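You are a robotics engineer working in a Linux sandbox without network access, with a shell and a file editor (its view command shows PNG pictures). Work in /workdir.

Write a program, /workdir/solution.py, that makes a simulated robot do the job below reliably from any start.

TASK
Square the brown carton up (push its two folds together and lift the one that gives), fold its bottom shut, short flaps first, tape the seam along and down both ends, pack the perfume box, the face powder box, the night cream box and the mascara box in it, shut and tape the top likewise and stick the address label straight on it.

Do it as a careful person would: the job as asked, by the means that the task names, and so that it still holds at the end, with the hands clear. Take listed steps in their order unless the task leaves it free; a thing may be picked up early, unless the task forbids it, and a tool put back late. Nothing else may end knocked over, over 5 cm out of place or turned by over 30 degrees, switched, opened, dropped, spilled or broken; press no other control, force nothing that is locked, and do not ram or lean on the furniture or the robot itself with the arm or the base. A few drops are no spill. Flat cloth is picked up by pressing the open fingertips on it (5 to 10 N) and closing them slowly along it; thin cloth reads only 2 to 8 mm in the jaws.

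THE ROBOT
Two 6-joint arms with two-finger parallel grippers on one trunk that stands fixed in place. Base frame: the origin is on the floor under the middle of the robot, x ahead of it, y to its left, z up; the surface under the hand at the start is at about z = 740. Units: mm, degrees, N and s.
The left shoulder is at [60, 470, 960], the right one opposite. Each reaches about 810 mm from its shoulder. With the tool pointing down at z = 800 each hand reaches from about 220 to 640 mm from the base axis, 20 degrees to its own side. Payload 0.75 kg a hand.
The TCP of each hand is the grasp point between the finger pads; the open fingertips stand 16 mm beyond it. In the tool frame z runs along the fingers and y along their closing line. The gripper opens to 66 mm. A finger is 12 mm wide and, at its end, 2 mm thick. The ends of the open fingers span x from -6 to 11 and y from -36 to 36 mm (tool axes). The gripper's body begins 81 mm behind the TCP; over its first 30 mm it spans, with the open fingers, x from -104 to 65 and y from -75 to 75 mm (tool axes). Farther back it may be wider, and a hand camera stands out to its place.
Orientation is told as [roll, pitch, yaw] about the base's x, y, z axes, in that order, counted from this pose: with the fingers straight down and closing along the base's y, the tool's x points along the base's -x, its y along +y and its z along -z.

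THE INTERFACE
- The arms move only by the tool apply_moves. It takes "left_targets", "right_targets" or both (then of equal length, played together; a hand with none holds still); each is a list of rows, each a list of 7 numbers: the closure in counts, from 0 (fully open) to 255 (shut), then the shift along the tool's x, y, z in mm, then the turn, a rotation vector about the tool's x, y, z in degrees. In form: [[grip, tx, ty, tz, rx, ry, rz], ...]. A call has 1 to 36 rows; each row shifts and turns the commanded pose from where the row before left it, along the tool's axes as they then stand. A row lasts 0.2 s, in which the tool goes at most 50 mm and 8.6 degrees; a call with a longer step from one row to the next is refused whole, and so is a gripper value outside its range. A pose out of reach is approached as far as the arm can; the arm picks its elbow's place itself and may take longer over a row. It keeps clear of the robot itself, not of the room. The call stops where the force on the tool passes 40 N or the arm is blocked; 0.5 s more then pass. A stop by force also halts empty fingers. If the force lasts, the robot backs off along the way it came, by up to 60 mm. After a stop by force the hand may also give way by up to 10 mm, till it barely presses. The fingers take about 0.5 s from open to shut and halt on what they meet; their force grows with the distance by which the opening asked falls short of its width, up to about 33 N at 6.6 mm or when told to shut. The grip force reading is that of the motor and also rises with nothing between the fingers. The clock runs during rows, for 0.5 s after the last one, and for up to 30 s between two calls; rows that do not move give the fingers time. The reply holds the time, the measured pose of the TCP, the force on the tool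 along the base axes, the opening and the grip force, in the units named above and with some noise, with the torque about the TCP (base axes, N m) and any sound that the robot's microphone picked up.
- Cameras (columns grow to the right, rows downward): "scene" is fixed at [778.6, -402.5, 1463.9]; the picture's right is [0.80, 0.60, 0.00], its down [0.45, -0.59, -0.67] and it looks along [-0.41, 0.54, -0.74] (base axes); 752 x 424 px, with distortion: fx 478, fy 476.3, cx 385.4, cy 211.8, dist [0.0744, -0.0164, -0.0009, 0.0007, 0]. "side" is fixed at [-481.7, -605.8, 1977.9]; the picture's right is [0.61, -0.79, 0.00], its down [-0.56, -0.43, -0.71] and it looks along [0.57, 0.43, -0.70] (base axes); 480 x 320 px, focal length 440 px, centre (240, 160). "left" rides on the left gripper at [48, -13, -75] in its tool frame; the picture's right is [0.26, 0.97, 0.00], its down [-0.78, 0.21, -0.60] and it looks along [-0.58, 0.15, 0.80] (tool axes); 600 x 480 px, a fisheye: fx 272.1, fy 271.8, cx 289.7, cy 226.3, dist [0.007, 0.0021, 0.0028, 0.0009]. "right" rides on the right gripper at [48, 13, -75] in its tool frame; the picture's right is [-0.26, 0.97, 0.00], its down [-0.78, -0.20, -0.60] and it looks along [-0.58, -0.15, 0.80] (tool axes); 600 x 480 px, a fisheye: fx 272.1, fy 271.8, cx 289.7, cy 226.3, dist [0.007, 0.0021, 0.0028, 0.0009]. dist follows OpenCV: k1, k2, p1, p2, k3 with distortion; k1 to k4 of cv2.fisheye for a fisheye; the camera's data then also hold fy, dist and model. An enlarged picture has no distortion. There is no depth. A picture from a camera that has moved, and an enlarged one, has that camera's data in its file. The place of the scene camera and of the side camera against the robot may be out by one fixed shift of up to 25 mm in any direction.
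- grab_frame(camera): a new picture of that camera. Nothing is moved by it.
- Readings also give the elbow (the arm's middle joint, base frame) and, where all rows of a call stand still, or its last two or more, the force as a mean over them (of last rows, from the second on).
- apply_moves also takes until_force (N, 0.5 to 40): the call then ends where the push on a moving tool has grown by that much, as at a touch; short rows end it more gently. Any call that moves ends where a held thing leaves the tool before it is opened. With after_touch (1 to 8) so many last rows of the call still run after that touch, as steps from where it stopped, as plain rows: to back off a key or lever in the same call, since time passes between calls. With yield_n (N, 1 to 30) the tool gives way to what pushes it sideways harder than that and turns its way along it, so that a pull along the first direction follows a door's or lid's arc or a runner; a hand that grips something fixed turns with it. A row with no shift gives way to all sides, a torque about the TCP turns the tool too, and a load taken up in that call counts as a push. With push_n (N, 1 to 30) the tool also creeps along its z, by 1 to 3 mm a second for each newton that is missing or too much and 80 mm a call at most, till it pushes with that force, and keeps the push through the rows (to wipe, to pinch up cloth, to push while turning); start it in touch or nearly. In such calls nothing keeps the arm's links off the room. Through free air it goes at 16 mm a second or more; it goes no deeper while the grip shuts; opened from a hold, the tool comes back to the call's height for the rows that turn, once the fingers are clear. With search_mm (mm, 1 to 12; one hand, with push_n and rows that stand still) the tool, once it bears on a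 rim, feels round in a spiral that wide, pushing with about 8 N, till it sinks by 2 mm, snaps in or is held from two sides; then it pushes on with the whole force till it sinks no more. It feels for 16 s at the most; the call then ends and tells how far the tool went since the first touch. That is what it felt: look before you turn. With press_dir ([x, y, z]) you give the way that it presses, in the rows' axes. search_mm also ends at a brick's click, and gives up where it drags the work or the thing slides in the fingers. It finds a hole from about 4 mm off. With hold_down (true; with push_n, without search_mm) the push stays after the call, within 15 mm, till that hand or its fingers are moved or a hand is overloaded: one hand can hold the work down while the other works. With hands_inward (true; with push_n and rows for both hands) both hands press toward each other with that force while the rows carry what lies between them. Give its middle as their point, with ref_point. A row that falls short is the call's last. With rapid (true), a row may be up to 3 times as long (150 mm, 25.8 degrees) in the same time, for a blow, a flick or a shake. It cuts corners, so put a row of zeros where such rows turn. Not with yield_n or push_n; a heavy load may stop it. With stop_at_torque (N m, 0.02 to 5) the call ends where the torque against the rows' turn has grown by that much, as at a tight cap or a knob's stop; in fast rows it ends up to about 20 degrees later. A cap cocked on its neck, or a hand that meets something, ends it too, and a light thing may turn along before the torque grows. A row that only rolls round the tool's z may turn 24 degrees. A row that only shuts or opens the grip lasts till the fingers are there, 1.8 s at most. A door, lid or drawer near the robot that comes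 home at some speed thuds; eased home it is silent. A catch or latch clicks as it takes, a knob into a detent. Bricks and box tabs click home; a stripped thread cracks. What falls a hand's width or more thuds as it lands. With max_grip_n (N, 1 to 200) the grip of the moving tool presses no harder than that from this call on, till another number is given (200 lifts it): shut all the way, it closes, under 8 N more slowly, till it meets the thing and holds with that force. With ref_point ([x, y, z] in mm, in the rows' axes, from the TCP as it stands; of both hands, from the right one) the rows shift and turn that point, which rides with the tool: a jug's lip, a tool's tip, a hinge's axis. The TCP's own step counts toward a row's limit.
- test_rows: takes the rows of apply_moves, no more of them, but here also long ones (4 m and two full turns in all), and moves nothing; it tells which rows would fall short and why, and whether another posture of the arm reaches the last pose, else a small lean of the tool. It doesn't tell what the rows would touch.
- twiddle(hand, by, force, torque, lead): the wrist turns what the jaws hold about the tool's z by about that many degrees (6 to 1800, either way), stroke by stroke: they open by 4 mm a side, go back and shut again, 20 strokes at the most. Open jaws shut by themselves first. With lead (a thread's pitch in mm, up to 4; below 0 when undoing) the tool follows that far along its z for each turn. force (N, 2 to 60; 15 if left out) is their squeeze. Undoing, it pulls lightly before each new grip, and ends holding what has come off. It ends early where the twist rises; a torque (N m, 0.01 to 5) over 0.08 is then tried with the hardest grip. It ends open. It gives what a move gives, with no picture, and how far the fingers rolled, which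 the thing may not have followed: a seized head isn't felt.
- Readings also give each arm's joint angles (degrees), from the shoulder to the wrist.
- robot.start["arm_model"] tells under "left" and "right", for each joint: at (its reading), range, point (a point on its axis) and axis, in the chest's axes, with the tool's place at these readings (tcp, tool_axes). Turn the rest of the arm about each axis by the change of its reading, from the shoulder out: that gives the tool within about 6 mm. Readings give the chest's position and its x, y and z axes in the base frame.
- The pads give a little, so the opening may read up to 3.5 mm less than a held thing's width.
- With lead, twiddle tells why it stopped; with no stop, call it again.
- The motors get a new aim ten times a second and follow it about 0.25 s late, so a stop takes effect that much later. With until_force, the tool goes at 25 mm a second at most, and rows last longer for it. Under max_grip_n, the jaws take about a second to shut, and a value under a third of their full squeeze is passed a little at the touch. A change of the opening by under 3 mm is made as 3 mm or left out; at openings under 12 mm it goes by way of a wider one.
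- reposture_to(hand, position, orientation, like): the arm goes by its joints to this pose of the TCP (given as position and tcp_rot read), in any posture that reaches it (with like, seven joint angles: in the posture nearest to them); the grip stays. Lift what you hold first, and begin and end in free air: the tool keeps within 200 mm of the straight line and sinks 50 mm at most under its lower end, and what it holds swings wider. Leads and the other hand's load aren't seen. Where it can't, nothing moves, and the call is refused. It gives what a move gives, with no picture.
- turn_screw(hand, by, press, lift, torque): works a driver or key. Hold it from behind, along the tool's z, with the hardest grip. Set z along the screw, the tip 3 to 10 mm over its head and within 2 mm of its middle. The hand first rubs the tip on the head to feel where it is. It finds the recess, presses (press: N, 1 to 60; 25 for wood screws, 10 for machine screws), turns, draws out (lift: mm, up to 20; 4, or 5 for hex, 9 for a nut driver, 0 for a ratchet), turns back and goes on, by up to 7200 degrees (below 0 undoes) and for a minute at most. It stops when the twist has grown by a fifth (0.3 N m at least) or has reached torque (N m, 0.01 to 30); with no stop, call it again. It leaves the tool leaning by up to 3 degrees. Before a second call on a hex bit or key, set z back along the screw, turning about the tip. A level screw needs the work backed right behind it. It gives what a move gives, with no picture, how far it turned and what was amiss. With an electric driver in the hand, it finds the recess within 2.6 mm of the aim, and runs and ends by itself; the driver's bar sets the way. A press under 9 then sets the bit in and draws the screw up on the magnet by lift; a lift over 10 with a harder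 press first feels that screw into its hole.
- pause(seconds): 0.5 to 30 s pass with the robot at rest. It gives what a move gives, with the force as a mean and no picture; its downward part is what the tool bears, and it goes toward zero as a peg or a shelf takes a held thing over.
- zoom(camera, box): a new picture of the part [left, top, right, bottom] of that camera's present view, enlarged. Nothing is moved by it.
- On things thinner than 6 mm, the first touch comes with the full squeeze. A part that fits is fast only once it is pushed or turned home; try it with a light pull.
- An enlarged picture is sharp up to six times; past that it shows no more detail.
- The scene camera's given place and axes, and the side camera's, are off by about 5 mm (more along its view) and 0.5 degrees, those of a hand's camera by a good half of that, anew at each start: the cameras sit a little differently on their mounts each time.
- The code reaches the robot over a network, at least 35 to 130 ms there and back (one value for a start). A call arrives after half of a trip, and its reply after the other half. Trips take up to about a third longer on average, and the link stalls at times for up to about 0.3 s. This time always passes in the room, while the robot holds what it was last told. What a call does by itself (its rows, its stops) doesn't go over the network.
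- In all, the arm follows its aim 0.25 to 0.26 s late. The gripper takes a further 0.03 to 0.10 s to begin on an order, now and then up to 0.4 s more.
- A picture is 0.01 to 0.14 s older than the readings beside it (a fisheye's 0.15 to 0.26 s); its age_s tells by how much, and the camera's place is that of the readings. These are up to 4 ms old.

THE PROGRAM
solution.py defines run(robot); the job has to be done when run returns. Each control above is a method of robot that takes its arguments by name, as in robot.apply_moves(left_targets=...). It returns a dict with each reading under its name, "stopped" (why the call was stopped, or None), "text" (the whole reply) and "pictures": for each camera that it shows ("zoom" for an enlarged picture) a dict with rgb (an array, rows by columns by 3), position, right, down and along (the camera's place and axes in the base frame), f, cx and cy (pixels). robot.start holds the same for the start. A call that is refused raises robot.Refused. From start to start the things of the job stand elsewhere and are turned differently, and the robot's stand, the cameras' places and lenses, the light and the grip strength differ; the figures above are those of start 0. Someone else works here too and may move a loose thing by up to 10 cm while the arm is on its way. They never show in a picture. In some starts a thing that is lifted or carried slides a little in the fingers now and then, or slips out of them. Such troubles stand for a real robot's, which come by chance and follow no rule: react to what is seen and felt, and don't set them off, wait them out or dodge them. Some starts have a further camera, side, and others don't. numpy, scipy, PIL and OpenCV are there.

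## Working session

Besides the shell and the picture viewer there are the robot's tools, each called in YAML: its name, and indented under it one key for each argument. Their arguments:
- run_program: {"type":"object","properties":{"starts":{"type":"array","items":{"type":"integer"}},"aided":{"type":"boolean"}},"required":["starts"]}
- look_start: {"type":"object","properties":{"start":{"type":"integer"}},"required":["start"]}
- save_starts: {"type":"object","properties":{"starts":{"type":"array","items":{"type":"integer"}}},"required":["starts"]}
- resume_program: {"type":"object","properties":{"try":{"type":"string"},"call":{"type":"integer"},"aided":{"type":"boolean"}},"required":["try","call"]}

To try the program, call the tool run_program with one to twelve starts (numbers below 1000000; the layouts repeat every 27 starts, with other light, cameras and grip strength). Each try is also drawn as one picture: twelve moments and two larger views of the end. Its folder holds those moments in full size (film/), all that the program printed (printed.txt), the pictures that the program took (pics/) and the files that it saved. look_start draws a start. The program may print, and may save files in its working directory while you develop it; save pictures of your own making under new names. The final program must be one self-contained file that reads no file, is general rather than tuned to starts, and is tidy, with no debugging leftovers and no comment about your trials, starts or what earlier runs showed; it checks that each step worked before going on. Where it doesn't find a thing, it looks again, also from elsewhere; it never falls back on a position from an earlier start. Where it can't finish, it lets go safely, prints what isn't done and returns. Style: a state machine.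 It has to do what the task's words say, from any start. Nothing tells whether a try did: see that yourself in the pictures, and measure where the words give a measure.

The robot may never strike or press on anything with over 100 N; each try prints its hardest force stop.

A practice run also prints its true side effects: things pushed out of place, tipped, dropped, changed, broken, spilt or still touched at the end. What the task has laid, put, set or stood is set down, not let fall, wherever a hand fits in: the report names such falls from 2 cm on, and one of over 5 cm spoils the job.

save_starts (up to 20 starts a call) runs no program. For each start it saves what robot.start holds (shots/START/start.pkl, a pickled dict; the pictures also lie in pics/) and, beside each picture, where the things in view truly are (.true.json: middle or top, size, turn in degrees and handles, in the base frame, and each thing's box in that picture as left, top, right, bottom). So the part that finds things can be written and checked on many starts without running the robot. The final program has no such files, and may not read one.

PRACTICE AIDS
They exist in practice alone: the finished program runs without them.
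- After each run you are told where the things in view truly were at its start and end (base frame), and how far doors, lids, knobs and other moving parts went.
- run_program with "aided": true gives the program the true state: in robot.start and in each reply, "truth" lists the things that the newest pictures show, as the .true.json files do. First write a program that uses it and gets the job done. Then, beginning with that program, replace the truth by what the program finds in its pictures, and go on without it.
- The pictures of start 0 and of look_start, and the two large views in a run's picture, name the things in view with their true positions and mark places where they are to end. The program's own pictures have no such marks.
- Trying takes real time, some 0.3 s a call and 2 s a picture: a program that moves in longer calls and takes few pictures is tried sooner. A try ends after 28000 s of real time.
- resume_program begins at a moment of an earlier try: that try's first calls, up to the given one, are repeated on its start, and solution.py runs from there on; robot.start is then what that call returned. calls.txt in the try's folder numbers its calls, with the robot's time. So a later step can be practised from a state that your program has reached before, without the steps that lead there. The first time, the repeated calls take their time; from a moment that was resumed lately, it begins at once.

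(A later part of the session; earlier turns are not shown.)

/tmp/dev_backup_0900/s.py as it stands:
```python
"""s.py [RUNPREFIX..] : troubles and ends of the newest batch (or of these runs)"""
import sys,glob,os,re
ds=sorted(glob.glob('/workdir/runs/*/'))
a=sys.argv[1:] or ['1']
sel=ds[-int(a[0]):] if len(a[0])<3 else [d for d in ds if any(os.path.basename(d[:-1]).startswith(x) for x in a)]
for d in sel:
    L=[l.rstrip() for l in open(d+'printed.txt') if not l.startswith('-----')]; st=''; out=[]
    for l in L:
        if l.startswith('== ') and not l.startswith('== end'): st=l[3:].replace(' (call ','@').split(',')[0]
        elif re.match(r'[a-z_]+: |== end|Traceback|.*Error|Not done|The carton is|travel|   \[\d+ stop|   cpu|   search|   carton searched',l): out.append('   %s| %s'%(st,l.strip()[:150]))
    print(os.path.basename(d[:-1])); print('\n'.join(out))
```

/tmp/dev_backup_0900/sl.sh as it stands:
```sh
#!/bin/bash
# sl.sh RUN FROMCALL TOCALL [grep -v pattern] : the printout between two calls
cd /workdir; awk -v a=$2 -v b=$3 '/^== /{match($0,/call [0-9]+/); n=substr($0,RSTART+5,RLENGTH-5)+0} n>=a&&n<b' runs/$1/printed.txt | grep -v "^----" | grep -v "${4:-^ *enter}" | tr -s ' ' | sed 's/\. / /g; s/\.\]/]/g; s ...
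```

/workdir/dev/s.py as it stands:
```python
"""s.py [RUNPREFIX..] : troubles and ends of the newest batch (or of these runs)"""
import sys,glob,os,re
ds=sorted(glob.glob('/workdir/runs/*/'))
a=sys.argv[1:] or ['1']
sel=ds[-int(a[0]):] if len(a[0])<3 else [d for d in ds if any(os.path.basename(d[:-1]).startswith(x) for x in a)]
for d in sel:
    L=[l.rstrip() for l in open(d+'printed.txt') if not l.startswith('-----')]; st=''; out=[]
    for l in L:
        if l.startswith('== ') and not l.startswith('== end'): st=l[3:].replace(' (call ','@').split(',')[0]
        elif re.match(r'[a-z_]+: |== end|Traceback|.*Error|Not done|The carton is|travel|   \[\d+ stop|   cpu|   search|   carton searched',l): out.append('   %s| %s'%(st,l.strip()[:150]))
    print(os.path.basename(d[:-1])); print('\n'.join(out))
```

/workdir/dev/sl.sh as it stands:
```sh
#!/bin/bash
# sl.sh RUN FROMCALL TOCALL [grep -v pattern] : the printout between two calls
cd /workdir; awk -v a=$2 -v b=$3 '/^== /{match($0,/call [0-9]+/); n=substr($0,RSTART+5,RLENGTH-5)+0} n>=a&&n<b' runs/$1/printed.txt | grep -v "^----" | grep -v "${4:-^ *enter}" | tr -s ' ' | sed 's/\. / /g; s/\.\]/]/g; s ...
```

run_program:
  starts: [84,86,89,90,94,95]
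  aided: true

```text
start 84: the program ran to its end; ended at 1933 s after 1169 calls; force stops 0; side effects: none; picture: runs/121_start84/film.png
truly, at the start (base frame, mm): brown carton middle [338.0, 114.0, 742.0], turned -90.0 degrees; perfume box middle [330.0, 335.0, 757.0], turned 33.0 degrees; brown carton inside top [299.0, 114.0, 813.0], turned -90.0 degrees; face powder box middle [339.0, -241.0, 752.0], turned 61.0 degrees; night cream box middle [463.0, 367.0, 758.0], turned -73.0 degrees; mascara box middle [582.0, -60.0, 751.0], turned -133.0 degrees; address label middle [416.0, -238.0, 815.0], turned -77.0 degrees; brown carton back wall middle [339.0, -26.0, 751.0], turned to 178.0 degrees (shut 90.0, open 0.0); brown carton back top flap middle [420.0, -26.0, 751.0], turned to 0.0 degrees (shut 90.0, open 0.0); brown carton right top flap middle [416.0, -56.0, 744.0], turned to -0.0 degrees (shut 90.0, open 0.0); brown carton back bottom flap middle [257.0, -26.0, 751.0], turned to 0.0 degrees (shut 90.0, open 0.0); label feeder middle [477.0, -224.0, 777.0], turned -77.0 degrees; brown carton left top flap middle [416.0, 144.0, 748.0], turned to 0.0 degrees (shut 90.0, open 0.0); brown carton left wall middle [338.0, 144.0, 748.0], turned to 2.0 degrees (shut 90.0, open 0.0); brown carton front top flap middle [420.0, 114.0, 742.0], turned to 0.0 degrees (shut 90.0, open 0.0); brown carton front bottom flap middle [257.0, 114.0, 742.0], turned to 0.0 degrees (shut 90.0, open 0.0)
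truly, at the end (base frame, mm): brown carton middle [349.0, 170.0, 787.0], turned 21.0 degrees; address label middle [384.0, 72.0, 835.0], turned -68.0 degrees; pink sponge pack middle [405.0, -360.0, 785.0], turned -90.0 degrees; hook rack sign middle [345.0, -575.0, 766.0], turned -90.0 degrees; purple sponge pack middle [305.0, -360.0, 785.0], turned -90.0 degrees; red tape gun middle [498.0, 483.0, 769.0], turned 6.0 degrees; orange sponge pack middle [505.0, -360.0, 785.0], turned -90.0 degrees; notched bar middle [280.0, -575.0, 749.0], turned -90.0 degrees; hook rack base middle [465.0, -575.0, 751.0], turned -90.0 degrees; label feeder middle [477.0, -224.0, 777.0], turned -77.0 degrees; brown carton front top flap middle [362.0, 137.0, 833.0], turned to 90.2 degrees (shut 90.0, open 0.0)
truly, parts that move: brown carton back wall turns from 90 (shut) to 0 (open) degrees: 178 at the start, 45 to 178 on the way, 90.2 at the end; brown carton back top flap turns from 90 (shut) to 0 (open) degrees: 0 at the start, -86.5 to 90.3 on the way, 90.3 at the end; brown carton right top flap turns from 90 (shut) to 0 (open) degrees: -0 at the start, -1.3 to 95.1 on the way, 89.9 at the end; brown carton back bottom flap turns from 90 (shut) to 0 (open) degrees: 0 at the start, -1.5 to 90.3 on the way, 90 at the end; brown carton left top flap turns from 90 (shut) to 0 (open) degrees: 0 at the start, -0.2 to 95.2 on the way, 89.9 at the end; brown carton left wall turns from 90 (shut) to 0 (open) degrees: 2 at the start, 2 to 135 on the way, 89.8 at the end; brown carton front top flap turns from 90 (shut) to 0 (open) degrees: 0 at the start, -85.1 to 90.3 on the way, 90.2 at the end; brown carton front bottom flap turns from 90 (shut) to 0 (open) degrees: 0 at the start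, -1.5 to 90.4 on the way, 90 at the end
183
== press_label (call 1140, 1886 s)
== check_label (call 1151, 1900 s)
   route right 159
   label on lid [-3.4  1.7  0.9] 0.99
  L end w 7.0 ('in tool', array([ 93.2, 538.8, 282.2]), 'on carton', array([ -4. , -33.1,  47.6]), 'yaw -88.7', 'tilt', 0, [60.0, 40.0, 0.0], [834.0, 835.0]) dev [-3.  1.  2.] [3.4 0.6 2.9] snap
== finish (call 1168, 1932 s)
== end at done (call 1169, 1933 s) 0 to do
----------------------------------------------------------------------------------------------------------------------------------------------------------------------------------------------------------------------------------------------------------------------------------------------------------------------------------------------------------------------------------------------------------------------------------------------------------------------------------------------------------------------------------------------------------------------------------------------------------------------------------------------------------------------------------------------------------------------------------------------------------------------------------------------------------------------------------------------------------------------------------------------------------------------------------------------------------------------------------------------------------------------------------------------------------------------------------------------------------------------------------------------------------------------------------------------------------------------------------------------------------------------------------------------------------------------------------------------------------------------------------------------------------------------------------------------------------------------------------------------------------------------------------------------------------------------------------------------------------------------------------------------------------------------------------------------------------------------------------------------------------------------------------------------------------------------------------------------------------------------------------------------------------------------------------------------------------------------------------------------------------------------------------------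--------------------------------------------------------------------------------------------------------------------------------------------

start 86: the program ran to its end; ended at 2040 s after 1246 calls; force stops 0; side effects: none; picture: runs/121_start86/film.png
truly, at the start (base frame, mm): perfume box middle [298.0, 293.0, 757.0], turned 179.0 degrees; brown carton inside top [301.0, -4.0, 813.0], turned -67.0 degrees; face powder box middle [318.0, -303.0, 752.0], turned 164.0 degrees; night cream box middle [384.0, 250.0, 758.0], turned 120.0 degrees; mascara box middle [550.0, 5.0, 751.0], turned -106.0 degrees; address label middle [456.0, -315.0, 815.0], turned -64.0 degrees; brown carton back bottom flap middle [316.0, -149.0, 751.0], turned to 0.0 degrees (shut 90.0, open 0.0); brown carton right bottom flap middle [331.0, -175.0, 744.0], turned to -0.0 degrees (shut 90.0, open 0.0); brown carton back wall middle [391.0, -118.0, 751.0], turned to 178.0 degrees (shut 90.0, open 0.0); brown carton right wall middle [403.0, -146.0, 744.0], turned to 2.0 degrees (shut 90.0, open 0.0); brown carton left wall middle [326.0, 39.0, 748.0], turned to 2.0 degrees (shut 90.0, open 0.0); brown carton left top flap middle [398.0, 69.0, 748.0], turned to 0.0 degrees (shut 90.0, open 0.0); brown carton front top flap middle [413.0, 43.0, 742.0], turned to 0.0 degrees (shut 90.0, open 0.0); brown carton back top flap middle [467.0, -86.0, 751.0], turned to 0.0 degrees (shut 90.0, open 0.0); brown carton front bottom flap middle [263.0, -20.0, 742.0], turned to 0.0 degrees (shut 90.0, open 0.0); brown carton left bottom flap middle [255.0, 10.0, 748.0], turned to 0.0 degrees (shut 90.0, open 0.0)
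truly, at the end (base frame, mm): brown carton middle [354.0, 199.0, 787.0], turned 27.0 degrees; address label middle [401.0, 105.0, 835.0], turned -57.0 degrees; pink sponge pack middle [405.0, -410.0, 785.0], turned -90.0 degrees; purple sponge pack middle [305.0, -410.0, 785.0], turned -90.0 degrees; red tape gun middle [456.0, 450.0, 769.0], turned 9.0 degrees; orange sponge pack middle [505.0, -410.0, 785.0], turned -90.0 degrees; hook rack sign middle [345.0, -625.0, 766.0], turned -90.0 degrees; label feeder middle [513.0, -287.0, 777.0], turned -64.0 degrees; brown carton front top flap middle [371.0, 167.0, 833.0], turned to 90.2 degrees (shut 90.0, open 0.0); hook rack base middle [465.0, -625.0, 751.0], turned -90.0 degrees; notched bar middle [280.0, -625.0, 749.0], turned -90.0 degrees; brown carton right top flap middle [446.0, 165.0, 829.0], turned to 89.9 degrees (shut 90.0, open 0.0)
truly, parts that move: brown carton back bottom flap turns from 90 (shut) to 0 (open) degrees: 0 at the start, -1.5 to 90.3 on the way, 90 at the end; brown carton right bottom flap turns from 90 (shut) to 0 (open) degrees: -0 at the start, -0.1 to 102 on the way, 89.7 at the end; brown carton back wall turns from 90 (shut) to 0 (open) degrees: 178 at the start, 45 to 178 on the way, 90.4 at the end; brown carton right wall turns from 90 (shut) to 0 (open) degrees: 2 at the start, 2 to 135 on the way, 89.6 at the end; brown carton left wall turns from 90 (shut) to 0 (open) degrees: 2 at the start, 2 to 135 on the way, 89.6 at the end; brown carton left top flap turns from 90 (shut) to 0 (open) degrees: 0 at the start, 0 to 96.2 on the way, 89.9 at the end; brown carton front top flap turns from 90 (shut) to 0 (open) degrees: 0 at the start, -85.7 to 90.3 on the way, 90.2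 at the end; brown carton back top flap turns from 90 (shut) to 0 (open) degrees: 0 at the start, -80.5 to 90.3 on the way, 90.2 at the end
all 1234, 2026 s)
   label on lid [-4.1  1.4  5.4] 0.93
  L end w 6.0 ('in tool', array([ 76.7, 576.4, 280.8]), 'on carton', array([ -0.3, -30.5,  47.6]), 'yaw -84.5', 'tilt', 0, [60.0, 40.0, 0.0], [835.0, 835.0]) dev [ 0. -0.  1.] [4.1 0.4 1.7]
check_label: the label does not lie straight on the lid
  T  [387. 135. 789.] hd 27.2 up 1.00 ft=90 rt=90
== end at back_off (call 1246, 2040 s) 1 to do
-------------------------------------------------------------------------------------------------------------------------------------------------------------------------------------------------------------------------------------------------------------------------------------------------------------------------------------------------------------------------------------------------------------------------------------------------------------------------------------------------------------------------------------------------------------------------------------------------------------------------------------------------------------------------------------------------------------------------------------------------------------------------------------------------------------------------------------------------------------------------------------------------------------------------------------------------------------------------------------------------------------------------------------------------------------------------------------------------------------------------------------------------------------------------------------------------------------------------------------------------------------------------------------------------------------------------------------------------------------------------------------------------------------------------------------------------------------------------------------------------------------------------------------------------------------------------------------------------------------------------------------------------------------------------------------------------------------------------------------------------------------------------------------------------------------------------------------------------------------------------------------------------------------------------------------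-----------------------------------------------------------------------------------------------------------------------------------------------------------------------------------------------------------------------------------------------

start 89: the program ran to its end; ended at 1920 s after 1162 calls; force stops 0; side effects: none; picture: runs/121_start89/film.png
truly, at the start (base frame, mm): brown carton middle [405.0, 125.0, 742.0], turned -95.0 degrees; perfume box middle [293.0, 273.0, 757.0], turned -163.0 degrees; brown carton inside top [366.0, 128.0, 813.0], turned -95.0 degrees; face powder box middle [308.0, -225.0, 752.0], turned 93.0 degrees; night cream box middle [589.0, 179.0, 758.0], turned -162.0 degrees; mascara box middle [408.0, -177.0, 751.0], turned -21.0 degrees; address label middle [506.0, -186.0, 815.0], turned -92.0 degrees; red tape gun middle [477.0, 416.0, 769.0], turned 5.0 degrees; brown carton back bottom flap middle [311.0, -7.0, 751.0], turned to 0.0 degrees (shut 90.0, open 0.0); brown carton left wall middle [408.0, 155.0, 748.0], turned to 2.0 degrees (shut 90.0, open 0.0); brown carton left top flap middle [485.0, 147.0, 748.0], turned to 0.0 degrees (shut 90.0, open 0.0); brown carton back wall middle [392.0, -15.0, 751.0], turned to 178.0 degrees (shut 90.0, open 0.0); brown carton left bottom flap middle [331.0, 162.0, 748.0], turned to 0.0 degrees (shut 90.0, open 0.0); brown carton front top flap middle [486.0, 117.0, 742.0], turned to 0.0 degrees (shut 90.0, open 0.0); brown carton front bottom flap middle [324.0, 132.0, 742.0], turned to 0.0 degrees (shut 90.0, open 0.0); brown carton back top flap middle [473.0, -22.0, 751.0], turned to 0.0 degrees (shut 90.0, open 0.0)
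truly, at the end (base frame, mm): brown carton middle [366.0, 174.0, 787.0], turned 23.0 degrees; address label middle [407.0, 76.0, 835.0], turned -65.0 degrees; pink sponge pack middle [405.0, -410.0, 785.0], turned -90.0 degrees; purple sponge pack middle [305.0, -410.0, 785.0], turned -90.0 degrees; orange sponge pack middle [505.0, -410.0, 785.0], turned -90.0 degrees; red tape gun middle [483.0, 415.0, 769.0], turned 8.0 degrees; hook rack sign middle [345.0, -625.0, 766.0], turned -90.0 degrees; hook rack base middle [465.0, -625.0, 751.0], turned -90.0 degrees; notched bar middle [280.0, -625.0, 749.0], turned -90.0 degrees; brown carton front top flap middle [380.0, 141.0, 833.0], turned to 90.2 degrees (shut 90.0, open 0.0)
truly, parts that move: brown carton back bottom flap turns from 90 (shut) to 0 (open) degrees: 0 at the start, -1.5 to 90.3 on the way, 90 at the end; brown carton left wall turns from 90 (shut) to 0 (open) degrees: 2 at the start, 2 to 135 on the way, 89.5 at the end; brown carton left top flap turns from 90 (shut) to 0 (open) degrees: 0 at the start, -0.6 to 98.7 on the way, 89.9 at the end; brown carton back wall turns from 90 (shut) to 0 (open) degrees: 178 at the start, 45 to 178 on the way, 90.5 at the end; brown carton left bottom flap turns from 90 (shut) to 0 (open) degrees: 0 at the start, 0 to 92.5 on the way, 89.7 at the end; brown carton front top flap turns from 90 (shut) to 0 (open) degrees: 0 at the start, -86 to 90.3 on the way, 90.2 at the end; brown carton front bottom flap turns from 90 (shut) to 0 (open) degrees: 0 at the start, -1.5 to 90.3 on the way, 90 at the end; brown carton back top flap turns from 90 (shut) to 0 (open) degrees: 0 at the start, -82.9 to 90.3 on the way, 90.3 at the end
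. 54. 14. 84. 62.] 170
== press_label (call 1137, 1879 s)
== check_label (call 1146, 1891 s)
   label on lid [-0.9 -0.4  2.1] 0.99
  L end w 6.5 ('in tool', array([ 75.9, 546.6, 286.3]), 'on carton', array([ -1.5, -30. ,  47.6]), 'yaw -87.0', 'tilt', 0, [60.0, 40.0, 0.0], [834.0, 835.0]) dev [ 0. -1.  2.] [4.4 0.1 2.3] snap
== finish (call 1161, 1919 s)
== end at done (call 1162, 1920 s) 0 to do
---------------------------------------------------------------------------------------------------------------------------------------------------------------------------------------------------------------------------------------------------------------------------------------------------------------------------------------------------------------------------------------------------------------------------------------------------------------------------------------------------------------------------------------------------------------------------------------------------------------------------------------------------------------------------------------------------------------------------------------------------------------------------------------------------------------------------------------------------------------------------------------------------------------------------------------------------------------------------------------------------------------------------------------------------------------------------------------------------------------------------------------------------------------------------------------------------------------------------------------------------------------------------------------------------------------------------------------------------------------------------------------------------------------------------------------------------------------------------------------------------------------------------------------------------------------------------------------------------------------------------------------------------------------------------------------------------------------------------------------------------------------------------------------------------------------------------------------------------------------------------------------------------------------------------------------------------------------------------------------------------------------------------------------------------------------------------------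---------------------------------------------------------------------------------------------------

start 90: the program ran to its end; ended at 2132 s after 1214 calls; force stops 0; side effects: none; picture: runs/121_start90/film.png
truly, at the start (base frame, mm): brown carton middle [411.0, 205.0, 742.0], turned -35.0 degrees; perfume box middle [349.0, 381.0, 757.0], turned -120.0 degrees; brown carton inside top [389.0, 172.0, 813.0], turned -35.0 degrees; face powder box middle [407.0, 5.0, 752.0], turned 70.0 degrees; night cream box middle [607.0, 294.0, 758.0], turned 169.0 degrees; mascara box middle [313.0, -43.0, 751.0], turned -38.0 degrees; address label middle [517.0, -129.0, 815.0], turned -53.0 degrees; brown carton left top flap middle [430.0, 286.0, 748.0], turned to 0.0 degrees (shut 90.0, open 0.0); brown carton front top flap middle [457.0, 272.0, 742.0], turned to 0.0 degrees (shut 90.0, open 0.0); brown carton left wall middle [386.0, 222.0, 748.0], turned to 2.0 degrees (shut 90.0, open 0.0); brown carton left bottom flap middle [342.0, 158.0, 748.0], turned to 0.0 degrees (shut 90.0, open 0.0); brown carton front bottom flap middle [365.0, 138.0, 742.0], turned to 0.0 degrees (shut 90.0, open 0.0); brown carton back bottom flap middle [480.0, 58.0, 751.0], turned to 0.0 degrees (shut 90.0, open 0.0); red tape gun middle [563.0, 508.0, 769.0], turned 1.0 degrees; brown carton back top flap middle [572.0, 192.0, 751.0], turned to 0.0 degrees (shut 90.0, open 0.0); label feeder middle [567.0, -91.0, 777.0], turned -53.0 degrees
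truly, at the end (base frame, mm): brown carton middle [348.0, 180.0, 787.0], turned 22.0 degrees; address label middle [387.0, 79.0, 835.0], turned -66.0 degrees; hook rack sign middle [395.0, -525.0, 766.0], turned -90.0 degrees; notched bar middle [330.0, -525.0, 749.0], turned -90.0 degrees; purple sponge pack middle [355.0, -310.0, 785.0], turned -90.0 degrees; pink sponge pack middle [455.0, -310.0, 785.0], turned -90.0 degrees; hook rack base middle [515.0, -525.0, 751.0], turned -90.0 degrees; red tape gun middle [567.0, 503.0, 769.0], turned 4.0 degrees; orange sponge pack middle [555.0, -310.0, 785.0], turned -90.0 degrees; brown carton front top flap middle [361.0, 147.0, 833.0], turned to 90.1 degrees (shut 90.0, open 0.0); saddle hook middle [406.0, -725.0, 771.0], turned -90.0 degrees
truly, parts that move: brown carton left top flap turns from 90 (shut) to 0 (open) degrees: 0 at the start, -0.2 to 96.3 on the way, 89.9 at the end; brown carton front top flap turns from 90 (shut) to 0 (open) degrees: 0 at the start, -84.8 to 90.3 on the way, 90.1 at the end; brown carton left wall turns from 90 (shut) to 0 (open) degrees: 2 at the start, 2 to 135 on the way, 89.7 at the end; brown carton left bottom flap turns from 90 (shut) to 0 (open) degrees: 0 at the start, 0 to 94.3 on the way, 89.7 at the end; brown carton front bottom flap turns from 90 (shut) to 0 (open) degrees: 0 at the start, -1.5 to 90.3 on the way, 90 at the end; brown carton back bottom flap turns from 90 (shut) to 0 (open) degrees: 0 at the start, -1.6 to 90.3 on the way, 90 at the end; brown carton back top flap turns from 90 (shut) to 0 (open) degrees: 0 at the start, -80.8 to 90.3 on the way, 90.2 at the end; brown carton back wall turns from 90 (shut) to 0 (open) degrees: 178 at the start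, 45 to 178 on the way, 90.3 at the end
143
== press_label (call 1187, 2084 s)
== check_label (call 1196, 2096 s)
   route right 159
   label on lid [-2.2 -1.3  1.2] 0.99
  L end w 6.0 ('in tool', array([ 91.1, 548.9, 279.4]), 'on carton', array([ -1.9, -30. ,  47.6]), 'yaw -87.4', 'tilt', 0, [60.0, 40.0, 0.0], [835.0, 835.0]) dev [-1.  0.  1.] [3.8 0.7 2.9] snap
== finish (call 1213, 2131 s)
== end at done (call 1214, 2132 s) 0 to do
-----------------------------------------------------------------------------------------------------------------------------------------------------------------------------------------------------------------------------------------------------------------------------------------------------------------------------------------------------------------------------------------------------------------------------------------------------------------------------------------------------------------------------------------------------------------------------------------------------------------------------------------------------------------------------------------------------------------------------------------------------------------------------------------------------------------------------------------------------------------------------------------------------------------------------------------------------------------------------------------------------------------------------------------------------------------------------------------------------------------------------------------------------------------------------------------------------------------------------------------------------------------------------------------------------------------------------------------------------------------------------------------------------------------------------------------------------------------------------------------------------------------------------------------------------------------------------------------------------------------------------------------------------------------------------------------------------------------------------------------------------------------------------------------------------------------------------------------------------------------------------------------------------------------------------------------------------------------------------------------------------------------------------------------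-------------------------------------------------------------------------------------------------------------------------------------------

start 94: the program ran to its end; ended at 522 s after 263 calls; force stops 0; side effects: none; picture: runs/121_start94/film.png
truly, at the start (base frame, mm): brown carton middle [409.0, 215.0, 742.0], turned -90.0 degrees; perfume box middle [348.0, 381.0, 757.0], turned -4.0 degrees; brown carton inside top [370.0, 215.0, 813.0], turned -90.0 degrees; face powder box middle [319.0, -128.0, 752.0], turned -170.0 degrees; night cream box middle [465.0, 373.0, 758.0], turned 146.0 degrees; mascara box middle [415.0, -170.0, 751.0], turned -28.0 degrees; address label middle [494.0, -138.0, 815.0], turned -62.0 degrees; red tape gun middle [488.0, 508.0, 769.0], turned 1.0 degrees; brown carton left wall middle [409.0, 245.0, 748.0], turned to 2.0 degrees (shut 90.0, open 0.0); brown carton left bottom flap middle [332.0, 245.0, 748.0], turned to 0.0 degrees (shut 90.0, open 0.0); brown carton left top flap middle [486.0, 245.0, 748.0], turned to 0.0 degrees (shut 90.0, open 0.0); brown carton front bottom flap middle [328.0, 215.0, 742.0], turned to 0.0 degrees (shut 90.0, open 0.0); brown carton front top flap middle [490.0, 215.0, 742.0], turned to 0.0 degrees (shut 90.0, open 0.0); brown carton right bottom flap middle [332.0, 45.0, 744.0], turned to -0.0 degrees (shut 90.0, open 0.0); brown carton back bottom flap middle [328.0, 75.0, 751.0], turned to 0.0 degrees (shut 90.0, open 0.0); brown carton right wall middle [410.0, 45.0, 744.0], turned to 2.0 degrees (shut 90.0, open 0.0)
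truly, at the end (base frame, mm): brown carton middle [419.0, 190.0, 742.0], turned -89.0 degrees; perfume box middle [348.0, 381.0, 757.0], turned -4.0 degrees; brown carton inside top [379.0, 189.0, 813.0], turned -89.0 degrees; face powder box middle [534.0, 360.0, 752.0], turned -63.0 degrees; night cream box middle [323.0, 555.0, 758.0], turned -161.0 degrees; mascara box middle [399.0, 615.0, 751.0], turned 114.0 degrees; address label middle [494.0, -138.0, 815.0], turned -62.0 degrees; brown carton left wall middle [418.0, 220.0, 748.0], turned to 2.0 degrees (shut 90.0, open 0.0); brown carton left bottom flap middle [341.0, 218.0, 748.0], turned to 0.0 degrees (shut 90.0, open 0.0); brown carton left top flap middle [496.0, 222.0, 748.0], turned to 0.0 degrees (shut 90.0, open 0.0); brown carton front bottom flap middle [338.0, 188.0, 742.0], turned to 0.1 degrees (shut 90.0, open 0.0); brown carton front top flap middle [500.0, 192.0, 742.0], turned to 0.0 degrees (shut 90.0, open 0.0); red tape gun middle [488.0, 508.0, 769.0], turned 1.0 degrees; brown carton back wall middle [422.0, 50.0, 751.0], turned to 178.0 degrees (shut 90.0, open 0.0); brown carton back bottom flap middle [341.0, 48.0, 750.0], turned to 0.5 degrees (shut 90.0, open 0.0); brown carton back top flap middle [503.0, 52.0, 750.0], turned to 0.5 degrees (shut 90.0, open 0.0)
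truly, parts that move: brown carton left wall turns from 90 (shut) to 0 (open) degrees: 2 at the start, 2 to 2 on the way, 2 at the end; brown carton left bottom flap turns from 90 (shut) to 0 (open) degrees: 0 at the start, 0 to 0 on the way, 0 at the end; brown carton left top flap turns from 90 (shut) to 0 (open) degrees: 0 at the start, 0 to 0 on the way, 0 at the end; brown carton front bottom flap turns from 90 (shut) to 0 (open) degrees: 0 at the start, 0 to 0.1 on the way, 0.1 at the end; brown carton front top flap turns from 90 (shut) to 0 (open) degrees: 0 at the start, 0 to 0 on the way, 0 at the end; brown carton right bottom flap turns from 90 (shut) to 0 (open) degrees: -0 at the start, -0.1 to -0 on the way, -0.1 at the end; brown carton back bottom flap turns from 90 (shut) to 0 (open) degrees: 0 at the start, 0 to 0.5 on the way, 0.5 at the end; brown carton right wall turns from 90 (shut) to 0 (open) degrees: 2 at the start, 2 to 2 on the way, 2 at the end
ton [422.1 120.    1.1] 0.99 [0.2 0.4 0.1]
== square (call 260, 516 s)
   enter left 0 [  14.   21.  116.   34.   43. -100.] [   4.   36.  118.   70.   48. -144.] 14
   enter right 0 [37. 37. 90. 46. 40.  3.] [50. 54. 49. 41. 47. 28.] -4
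square: no room for the right hand
  T  [420. 133. 720.] hd -88.3 up 0.00 bb=0 bt=0 bw=178 fb=0 ft=0 lb=0 lt=0 lw=2
== end at back_off (call 263, 522 s) 8 to do
------------------------------------------------------------------------------------------------------------------------------------------------------------------------------------------------------------------------------------------------------------------------------------------------------------------------------------------------------------------------------------------------------------------------------------------------------------------------------------------------------------------------------------------------------------------------------------------------------------------------------------------------------------------------------------------------------------------------------------------------------------------------------------------------------------------------------------------------------------------------------------------------------------------------------------------------------------------------------------------------------------------------------------------------------------------------------------------------------------------------------------------------------------------------------------------------------------------------------------------------------------------------------------------------------------------------------------------------------------------------------------------------------------------------------------------------------------------------------------------------------------------------------------------------------------------------------------------------------------------------------------------------------------------------------------------------------------------------------------------------------------------------------------------------------------------------------------------------------------------------------------------------------------------------------------------------------------------------------------------------------------------------------------------------------------------------------------------------------------------------------------------------------------------------------------

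start 95: the program ran to its end; ended at 2091 s after 1268 calls; force stops 0; side effects: none; picture: runs/121_start95/film.png
truly, at the start (base frame, mm): brown carton middle [461.0, 154.0, 742.0], turned -92.0 degrees; perfume box middle [368.0, 316.0, 757.0], turned 109.0 degrees; brown carton inside top [421.0, 155.0, 813.0], turned -92.0 degrees; face powder box middle [327.0, -143.0, 752.0], turned 36.0 degrees; night cream box middle [483.0, 352.0, 758.0], turned -146.0 degrees; mascara box middle [469.0, -139.0, 751.0], turned 75.0 degrees; address label middle [564.0, -217.0, 815.0], turned -115.0 degrees; brown carton left bottom flap middle [384.0, 186.0, 748.0], turned to 0.0 degrees (shut 90.0, open 0.0); red tape gun middle [450.0, 506.0, 769.0], turned 0.0 degrees; brown carton left wall middle [462.0, 184.0, 748.0], turned to 2.0 degrees (shut 90.0, open 0.0); brown carton front bottom flap middle [379.0, 156.0, 742.0], turned to 0.0 degrees (shut 90.0, open 0.0); brown carton left top flap middle [539.0, 182.0, 748.0], turned to 0.0 degrees (shut 90.0, open 0.0); brown carton back bottom flap middle [376.0, 17.0, 751.0], turned to 0.0 degrees (shut 90.0, open 0.0); brown carton right bottom flap middle [379.0, -14.0, 744.0], turned to -0.0 degrees (shut 90.0, open 0.0); brown carton front top flap middle [542.0, 152.0, 742.0], turned to 0.0 degrees (shut 90.0, open 0.0); brown carton right wall middle [456.0, -16.0, 744.0], turned to 2.0 degrees (shut 90.0, open 0.0)
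truly, at the end (base frame, mm): brown carton middle [347.0, 195.0, 787.0], turned 27.0 degrees; address label middle [396.0, 101.0, 835.0], turned -63.0 degrees; red tape gun middle [443.0, 497.0, 769.0], turned 2.0 degrees; purple sponge pack middle [355.0, -360.0, 785.0], turned -90.0 degrees; hook rack sign middle [395.0, -575.0, 766.0], turned -90.0 degrees; pink sponge pack middle [455.0, -360.0, 785.0], turned -90.0 degrees; notched bar middle [330.0, -575.0, 749.0], turned -90.0 degrees; orange sponge pack middle [555.0, -360.0, 785.0], turned -90.0 degrees; hook rack base middle [515.0, -575.0, 751.0], turned -90.0 degrees; brown carton front top flap middle [363.0, 163.0, 833.0], turned to 90.1 degrees (shut 90.0, open 0.0); brown carton right top flap middle [439.0, 162.0, 829.0], turned to 89.9 degrees (shut 90.0, open 0.0)
truly, parts that move: brown carton left bottom flap turns from 90 (shut) to 0 (open) degrees: 0 at the start, 0 to 94.4 on the way, 89.7 at the end; brown carton left wall turns from 90 (shut) to 0 (open) degrees: 2 at the start, 2 to 135 on the way, 89.4 at the end; brown carton front bottom flap turns from 90 (shut) to 0 (open) degrees: 0 at the start, -1.5 to 90.3 on the way, 90 at the end; brown carton left top flap turns from 90 (shut) to 0 (open) degrees: 0 at the start, 0 to 100.7 on the way, 89.9 at the end; brown carton back bottom flap turns from 90 (shut) to 0 (open) degrees: 0 at the start, -1.5 to 90.3 on the way, 90 at the end; brown carton right bottom flap turns from 90 (shut) to 0 (open) degrees: -0 at the start, -1.6 to 98.1 on the way, 89.7 at the end; brown carton front top flap turns from 90 (shut) to 0 (open) degrees: 0 at the start, -82 to 90.3 on the way, 90.1 at the end; brown carton right wall turns from 90 (shut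) to 0 (open) degrees: 2 at the start, 2 to 135 on the way, 89.4 at the end
2. 14. 75. 63.] 166
== press_label (call 1237, 2038 s)
== check_label (call 1249, 2052 s)
   label on lid [-0.8 -0.4 -0.4] 0.98
  L end w 6.1 ('in tool', array([ 87. , 570.7, 282.6]), 'on carton', array([  3.2, -38.9,  47.6]), 'yaw -90.6', 'tilt', 0, [60.0, 40.0, 0.0], [835.0, 835.0]) dev [ 1. -0.  2.] [-0.7  0.1 -3. ] snap
== finish (call 1267, 2090 s)
== end at done (call 1268, 2091 s) 0 to do
-----------------------------------------------------------------------------------------------------------------------------------------------------------------------------------------------------------------------------------------------------------------------------------------------------------------------------------------------------------------------------------------------------------------------------------------------------------------------------------------------------------------------------------------------------------------------------------------------------------------------------------------------------------------------------------------------------------------------------------------------------------------------------------------------------------------------------------------------------------------------------------------------------------------------------------------------------------------------------------------------------------------------------------------------------------------------------------------------------------------------------------------------------------------------------------------------------------------------------------------------------------------------------------------------------------------------------------------------------------------------------------------------------------------------------------------------------------------------------------------------------------------------------------------------------------------------------------------------------------------------------------------------------------------------------------------------------------------------------------------------------------------------------------------------------------------------------------------------------------------------------------------------------------------------------------------------------------------------------------------------------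-------------------------------------------------------------------------------------------------------------------------------------------------------------------------------
```

```bash
cd /workdir; python3 dev/s.py 121 | grep -v travel | cut -c1-200; sed -n '/== take_label/,$p' runs/121_start86/printed.txt | cut -c1-220 | head -20; grep -h -E "label in hand|L end" runs/12[01]_*/printed.txt runs/11*/printed.txt | sed -E "s/.*'on carton', array\(([^)]*)\), ('yaw[^']*').*/   \1 \2/" | paste - - | head -40
```

```text
121_start84
   find_things@85| cpu 19
   search_box@95| search mascara box [561. -85. 143.] 0.89 [560. -86. 143.] 0.97 [693.  72.  51.] 0.70 [695.  71.  53.] 0.68
   search_box@116| search mascara box [552. -93. 149.] 0.92 [552. -93. 149.] 0.97 [682. -83.  44.] 0.33 [682. -82.  43.] 0.36
   search_box@137| search mascara box [ 546. -103.  160.] 0.88 [ 545. -103.  161.] 0.93 [690. -72.  38.] 0.26 [681. -82.  43.] 0.37
   finish@1168| == end at done (call 1169, 1933 s) 0 to do
121_start86
   find_things@85| cpu 18
   start_tape@921| start_tape: the tape has not caught
   check_label@1189| check_label: the label does not lie straight on the lid
   check_label@1208| check_label: the label does not lie straight on the lid
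   check_label@1221| check_label: the label does not lie straight on the lid
   check_label@1234| check_label: the label does not lie straight on the lid
   check_label@1234| == end at back_off (call 1246, 2040 s) 1 to do
121_start89
   finish@1161| == end at done (call 1162, 1920 s) 0 to do
121_start90
   find_things@85| cpu 19
   stand_up@268| stand_up: the flap is not in the right hand
   finish@1213| == end at done (call 1214, 2132 s) 0 to do
121_start94
   find_things@86| cpu 20
   square@196| square: no room for the right hand
   square@228| square: no room for the right hand
   square@244| square: no room for the right hand
   square@260| square: no room for the right hand
   square@260| == end at back_off (call 263, 522 s) 8 to do
121_start95
   find_things@87| cpu 19
   clear@159| clear: the face powder box is not in the left hand
   search_box@173| search face powder box [ 325. -230.   36.] 0.98 [ 313. -238.  126.] 0.75 [0. 0. 0.] 0.00 [0. 0. 0.] 0.00
   start_tape@980| start_tape: the tape has not caught
   finish@1267| == end at done (call 1268, 2091 s) 0 to do
== take_label (call 1130, 1879 s)
   label [-0.5 -1.   0.4] 0.93
   enter right 9 [  41.   18.  153. -142.   57.   84.] [  35.   14.  146. -144.   47.   77.] 20
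== lay_label (call 1150, 1912 s)
   enter right 0 [ 75.  54.  53. -68.  63.   7.] [ 80.  54.  61. -71.  64.  16.] 30
   label in hand [-0.1 -1.  -3.1] 0.88
   enter left 0 [40. 38. 62. 14. 86. 65.] [40. 42. 68. 14. 77. 63.] 141
== press_label (call 1177, 1952 s)
== check_label (call 1189, 1966 s)
   label on lid [-4.   1.3  5.4] 0.91
  L end w 6.0 ('in tool', array([ 76.8, 576.3, 280.7]), 'on carton', array([ -0.3, -30.5,  47.6]), 'yaw -84.5', 'tilt', 0, [60.0, 40.0, 0.0], [835.0, 835.0]) dev [ 1. -0.  1.] [ 3.1 -0.1  2.3]
check_label: the label does not lie straight on the lid
  T  [387. 135. 789.] hd 27.2 up 1.00 ft=90 rt=90
== back_off (call 1207, 1996 s)
== check_label (call 1208, 1997 s)
   label on lid [-4.   1.2  5.5] 0.93
  L end w 6.0 ('in tool', array([ 76.8, 576.3, 280.7]), 'on carton', array([ -0.3, -30.5,  47.6]), 'yaw -84.5', 'tilt', 0, [60.0, 40.0, 0.0], [835.0, 835.0]) dev [ 1. -0.  1.] [3.6 0.9 2.9]
check_label: the label does not lie straight on the lid
  T  [387. 135. 789.] hd 27.2 up 1.00 ft=90 rt=90
== back_off (call 1220, 2010 s)
   label in hand [ 0.5 -1.9 -0.8] 0.89	   [  4.5, -35.7,  47.6] 'yaw -88.6'
   label in hand [ 2.2 -0.  -0.9] 0.88	   [ -2.6, -35.5,  47.6] 'yaw -89.2'
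   label in hand [-2.2 -4.1 -5. ] 0.84	   [ -0.2, -38.7,  47.6] 'yaw -91.6'
   label in hand [-0.4  0.8 -0.3] 0.84	   [ -2.1, -35.9,  47.6] 'yaw -89.7'
   label in hand [-1.  -0.5 -0.3] 0.9	   [ -3.4, -38.1,  47.6] 'yaw -89.6'
   label in hand [ 1.5  0.7 -0.5] 0.89	   [  3.4, -36.1,  47.6] 'yaw -92.0'
   label in hand [ 2.5  5.3 -1.6] 0.84	   [ -4. , -33.1,  47.6] 'yaw -88.7'
   label in hand [-0.1 -1.  -3.1] 0.88	   [ -0.3, -30.5,  47.6] 'yaw -84.5'
   [ -0.3, -30.5,  47.6] 'yaw -84.5'	   [ -0.3, -30.5,  47.6] 'yaw -84.5'
   [ -0.3, -30.5,  47.6] 'yaw -84.5'	   label in hand [-0.1  2.2 -2.4] 0.67
   [ -1.5, -30. ,  47.6] 'yaw -87.0'	   label in hand [ 2.  -2.4 -0.4] 0.89
   [ -1.9, -30. ,  47.6] 'yaw -87.4'	   label in hand [-0.1  3.6 -0.4] 0.91
   [  3.2, -38.9,  47.6] 'yaw -90.6'	   label in hand [ 1.7  2.8 -0.3] 0.9
   [  0.2, -34. ,  47.6] 'yaw -89.6'	   label in hand [ 1.4 -1.7 -0.3] 0.86
   [  5.4, -42.2,  47.6] 'yaw -92.0'	   label in hand [ 0.4  2.3 -0.8] 0.9
   [  1. , -32.8,  47.6] 'yaw -90.3'	   label in hand [-1.8  1.6 -0.4] 0.91
   [ -7.5, -32. ,  47.6] 'yaw -89.6'	   label in hand [-0.6  4.2 -0.2] 0.88
   [ -2.8, -36.3,  47.6] 'yaw -89.9'	
```

```bash
cd /workdir; cut -c1-200 runs/121_start94/printed.txt | sed -n '1,14p;/== drag/,$p' | head -60
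```

```text
== survey (call 0, 0 s)
flat [411.1 144.5   0.1] 0.838150289017341
== find_things (call 86, 153 s)
tape gun [399.5 489.2   0.7] 0.89
label [ 495.4 -138.3  208.4] 0.74
perfume box [349.8 380.9  86.3] 0.93
night cream box [467.4 372.7  56.2] 0.98
face powder box [ 320.4 -127.3   10.5] 0.93
mascara box [ 416.  -169.6   62.4] 0.88
   best [375.  60.  22.] [52.  9.  3. 35.  1.] clutter
   best [420. 120.   0.] [57. 22. -4. 15.] feeder
   best [400.  30.   0.] [ 22. 116.  16.] feeder
   cpu 20
== clear (call 87, 174 s)
== drag (call 170, 305 s)
   carton [411.3 144.8   0. ] 0.99 [0.2 0.4 0.1]
   enter left 0 [ 35.  19. 119.   1.  29.  -2.] [ 37.  28. 115.  -1.  25.   2.] 55
   enter right 0 [60. 54. 53. -0. 60.  1.] [58. 53. 62.  0. 51. -1.] 78
   stroke [411.3 144.8   0. ] [420. 120.   0.] (array([ 2.2, -1.5,  1.4]), array([-3.7,  6. ,  6.3])) (array([ 7.4, -4.8,  3.5]), array([ 3.1, 10.5,  5.1]))
== drag (call 185, 342 s)
   carton [424.5 119.9   1.6] 0.99 [0.2 0.4 0.1]
== square (call 196, 371 s)
   enter left 0 [  14.   21.  116.   34.   42. -100.] [   4.   36.  118.   71.   48. -144.] 14
   enter right 0 [37. 38. 89. 45. 41.  3.] [49. 54. 48. 40. 48. 28.] -4
square: no room for the right hand
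  T  [422. 134. 720.] hd -88.5 up -0.00 bb=0 bt=1 bw=178 fb=0 ft=0 lb=0 lt=0 lw=2
== back_off (call 199, 376 s)
== drag (call 202, 381 s)
   carton [424.5 120.2   1.6] 0.99 [0.2 0.4 0.1]
   enter left 0 [ 37.  22. 114.   0.  31.  -0.] [ 37.  28. 115.  -0.  25.   0.] 70
   enter right 0 [58. 50. 60.  0. 56. -0.] [59. 53. 62. -0. 51.  0.] 75
   stroke [424.5 120.2   1.6] [420. 120.   0.] (array([1.1, 0.6, 1.2]), array([ 3. , -0.3,  9.8])) (array([ 7. , -3.5,  3.7]), array([7.8, 4. , 4.7]))
== drag (call 217, 419 s)
   carton [422.2 119.8   1.1] 0.99 [0.2 0.4 0.1]
== square (call 228, 448 s)
   enter left 0 [  14.   21.  116.   34.   43. -100.] [   4.   36.  118.   70.   48. -144.] 14
   enter right 0 [37. 37. 90. 46. 40.  3.] [50. 54. 49. 41. 47. 28.] -4
square: no room for the right hand
  T  [420. 133. 720.] hd -88.3 up 0.00 bb=0 bt=0 bw=178 fb=0 ft=0 lb=0 lt=0 lw=2
== back_off (call 231, 453 s)
== drag (call 234, 458 s)
   carton [422.  119.8   1.1] 0.99 [0.2 0.4 0.1]
== square (call 244, 482 s)
   enter left 0 [  14.   21.  116.   34.   43. -100.] [   4.   36.  118.   70.   48. -144.] 14
   enter right 0 [37. 37. 90. 46. 40.  3.] [50. 53. 49. 41. 47. 28.] -4
square: no room for the right hand
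  T  [420. 133. 720.] hd -88.3 up 0.00 bb=0 bt=0 bw=178 fb=0 ft=0 lb=0 lt=0 lw=2
== back_off (call 247, 488 s)
== drag (call 250, 492 s)
   carton [422.1 120.    1.1] 0.99 [0.2 0.4 0.1]
== square (call 260, 516 s)
   enter left 0 [  14.   21.  116.   34.   43. -100.] [   4.   36.  118.   70.   48. -144.] 14
   enter right 0 [37. 37. 90. 46. 40.  3.] [50. 54. 49. 41. 47. 28.] -4
square: no room for the right hand
  T  [420. 133. 720.] hd -88.3 up 0.00 bb=0 bt=0 bw=178 fb=0 ft=0 lb=0 lt=0 lw=2
== end at back_off (call 263, 522 s) 8 to do
--------------------------------------------------------------------------------------------------------------------------------------------------------------------------------------------------------
```

```bash
cd /workdir; W=130 dev/sl.sh 121_start86 905 1020; W=130 dev/sl.sh 121_start95 960 1080; W=170 dev/sl.sh 121_start90 268 330
```

```text
== take_gun (call 906, 1586 s)
 gun [11.8 -2.1 1.4] 0.98
== start_tape (call 921, 1613 s)
 G (-116 5 80 4 0) seen (-115 -2 3 80) true (-115 -2 2 79) F 3.3 0.8 w 19.8 slip (0 3 -10 0) 93
 G (-116 5 80 7 0) seen (-115 -1 1 79) true (-115 -1 -1 78) F 5.8 1.7 w 20.0 slip (0 4 -10 2) 92 rip
 G (-116 5 80 7 0) seen (-114 -1 1 79) true (-113 -3 0 79) F 6.2 1.5 w 20.2 slip (0 4 -11 2) 92
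 G (-116 22 80 7 2) seen (-119 -3 21 77) true (-114 -2 19 78) F 5.7 2.4 w 20.8 slip (0 5 -11 5) 93 snap, rip
 G (-116 39 80 7 3) seen (-119 -2 38 78) true (-114 -1 35 79) F 5.7 3.5 w 21.2 slip (-1 5 -11 7) 89 rip
 G (-116 52 80 2 3) seen (-111 -6 58 81) true (-104 -5 54 82) F 1.5 0.6 w 19.8 slip (-1 5 -12 3) 86 rip
 G (-114 70 80 0 3) seen (-102 1 71 83) true (-100 -1 67 83) F -1.0 2.7 w 19.2 slip (-1 6 -12 1) 89
 G (-98 68 80 1 1) seen (-86 1 71 82) true (-85 0 66 81) F -0.8 0.0 w 19.2 slip (-1 5 -13 1) 91
 G (-94 62 80 2 -4) seen (-80 1 64 82) true (-79 -1 60 82) F -0.4 -4.7 w 19.2 slip (-1 5 -12 0) 92 rip
 G (-82 62 80 2 -6) seen (-78 0 65 80) true (-74 -2 60 81) F 1.1 -6.8 w 19.2 slip (-2 5 -13 1) 88
start_tape: the tape has not caught
 T [388 135 787] hd 27.5 up 1.00 bb=90 bt=90 bw=90 ft=90 lt=90 lw=90 rb=90 rt=90 rw=90
== back_off (call 963, 1649 s)
== put_gun_back (call 965, 1651 s)
== take_gun (call 976, 1673 s)
 gun [8.7 -4.3 -1.3] 0.98
== start_tape (call 990, 1698 s)
 G (-116 5 80 4 0) seen (-119 -1 7 80) true (-116 7 7 80) F 4.0 -0.5 w 19.5 slip (-1 2 0 0) 94 snap
 G (-116 5 80 7 0) seen (-119 -1 6 79) true (-116 6 6 79) F 6.1 -0.5 w 20.0 slip (-1 2 -1 2) 93 rip
 G (-116 5 80 7 0) seen (-119 0 6 79) true (-117 6 5 79) F 6.7 -0.3 w 20.0 slip (-1 3 -1 3) 93
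 G (-116 22 80 7 2) seen (-120 -4 25 78) true (-114 4 24 80) F 6.4 0.7 w 20.5 slip (-1 4 -2 5) 88 rip
 G (-116 39 80 7 3) seen (-121 -4 43 79) true (-114 3 41 80) F 6.3 1.4 w 21.0 slip (-1 4 -3 6) 85 rip
 G (-116 52 80 2 3) seen (-110 -6 59 82) true (-104 2 57 83) F 2.2 0.3 w 19.5 slip (-1 5 -4 2) 87
 G (-114 70 80 0 3) seen (-112 1 74 81) true (-106 8 71 82) F 0.2 1.5 w 19.2 slip (-1 5 -4 1) 87
 G (-98 68 80 1 1) seen (-92 4 69 81) true (-89 7 66 82) F 0.2 0.7 w 19.2 slip (-1 5 -4 0) 93
 G (-94 62 80 2 -4) seen (-84 1 62 82) true (-83 6 60 82) F 0.6 -3.9 w 19.2 slip (-1 5 -4 0) 88 rip
 G (-82 62 80 2 -6) seen (-76 1 63 81) true (-75 5 60 81) F 1.1 -6.1 w 19.2 slip (-1 5 -4 0) 92
== take_gun (call 966, 1678 s)
 gun [3.1 -2.9 1.3] 0.98
== start_tape (call 980, 1703 s)
 G (-116 5 80 4 0) seen (-113 0 3 81) true (-114 3 -1 80) F 3.1 0.9 w 18.4 slip (1 9 -4 -1) 91 rip
 G (-116 5 80 7 0) seen (-114 0 3 80) true (-112 0 0 80) F 5.8 0.8 w 18.4 slip (1 10 -5 1) 89
 G (-116 5 80 7 0) seen (-114 -1 3 80) true (-113 2 0 80) F 6.4 0.8 w 18.7 slip (1 10 -5 1) 89
 G (-116 22 80 7 2) seen (-114 -3 22 80) true (-114 -1 18 80) F 5.9 1.9 w 18.7 slip (1 10 -6 2) 88 snap, rip
 G (-116 39 80 7 3) seen (-112 -4 42 81) true (-113 -2 37 80) F 6.0 1.7 w 19.0 slip (1 10 -7 2) 85 rip
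 G (-116 52 80 2 3) seen (-110 -7 58 82) true (-108 -5 52 81) F 1.6 0.8 w 18.4 slip (1 10 -8 1) 89
 G (-114 70 80 0 3) seen (-113 0 74 80) true (-113 2 68 80) F 0.0 1.5 w 18.4 slip (1 10 -8 0) 88
 G (-98 68 80 1 1) seen (-94 0 68 81) true (-91 1 63 81) F 0.1 1.0 w 18.4 slip (1 10 -8 0) 86
 G (-94 62 80 2 -4) seen (-87 0 65 82) true (-85 0 60 82) F 0.9 -5.0 w 18.4 slip (1 10 -8 0) 91 rip
 G (-82 62 80 2 -6) seen (-82 0 65 80) true (-81 -1 60 80) F 2.0 -7.0 w 18.4 slip (1 10 -8 0) 89 rip
start_tape: the tape has not caught
 T [381 132 787] hd 27.3 up 1.00 bt=90 bw=90 ft=90 lt=90 lw=90 rb=90 rt=90 rw=90
== back_off (call 1024, 1740 s)
== put_gun_back (call 1026, 1742 s)
== take_gun (call 1038, 1772 s)
 gun [2.9 -8 0.4] 0.98
== start_tape (call 1052, 1796 s)
 G (-116 5 80 4 0) seen (-113 -1 6 81) true (-113 -2 6 80) F 3.1 -0.3 w 18.4 slip (0 9 -5 -1) 85 snap
 G (-116 5 80 7 0) seen (-115 0 3 80) true (-113 -1 3 80) F 5.9 0.7 w 18.7 slip (0 9 -6 1) 84 rip
 G (-116 5 80 7 0) seen (-114 0 4 80) true (-111 0 3 80) F 6.5 0.5 w 18.7 slip (0 9 -6 1) 84
 G (-116 22 80 7 2) seen (-115 -5 25 80) true (-113 -5 24 80) F 5.9 0.7 w 19.0 slip (0 9 -7 2) 90 rip
 G (-116 39 80 7 3) seen (-113 -7 43 81) true (-112 -9 41 80) F 6.0 1.2 w 19.4 slip (0 8 -8 3) 87 rip
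 G (-116 52 80 2 3) seen (-106 -2 58 83) true (-105 -5 55 82) F 1.3 0.7 w 18.7 slip (0 9 -8 1) 88
 G (-114 70 80 0 3) seen (-113 -3 76 81) true (-111 -1 73 80) F -0.2 0.6 w 18.7 slip (0 8 -9 1) 90
 G (-98 68 80 1 1) seen (-91 5 73 82) true (-88 3 70 82) F -0.0 -0.9 w 18.7 slip (-1 8 -8 0) 93
 G (-94 62 80 2 -4) seen (-85 1 63 82) true (-82 1 60 82) F 0.5 -4.1 w 18.7 slip (-1 8 -9 0) 93 rip
 G (-82 62 80 2 -6) seen (-78 -1 63 81) true (-75 -1 60 81) F 1.2 -6.1 w 18.7 slip (-1 8 -8 0) 91 rip
== stand_up (call 268, 576 s)
 carton [411.4 44.7 -20.7 84.5 1 ] 0.95 [0.4 0.4 0.2 0.3 1 ]
 flap 0.0
stand_up: the flap is not in the right hand
 T [459 108 814] hd 74.5 up 0.00 bb=1 bt=2 bw=96 fb=0 lb=0 lt=0 lw=84 rb=0 rt=0 rw=84
== back_off (call 295, 633 s)
== stand_up (call 298, 637 s)
travel right the right arm is not where it was sent [73.6 29.7 79.5 -116.3 59.9 29.5] [74 29.9 85.2 -117.6 64.7 38.6]
 carton [443.7 40.7 -16.6 84.3 0.8] 0.9 [0.3 0.4 0.2 0.3 0.8]
 flap 2.4
 flap 2.4
 T hanging [372 107 942] hd 21.3 up -1.00 bb=-2 bt=2 bw=96 fb=0 lb=0 lw=84 rb=0 rt=0 rw=84
```

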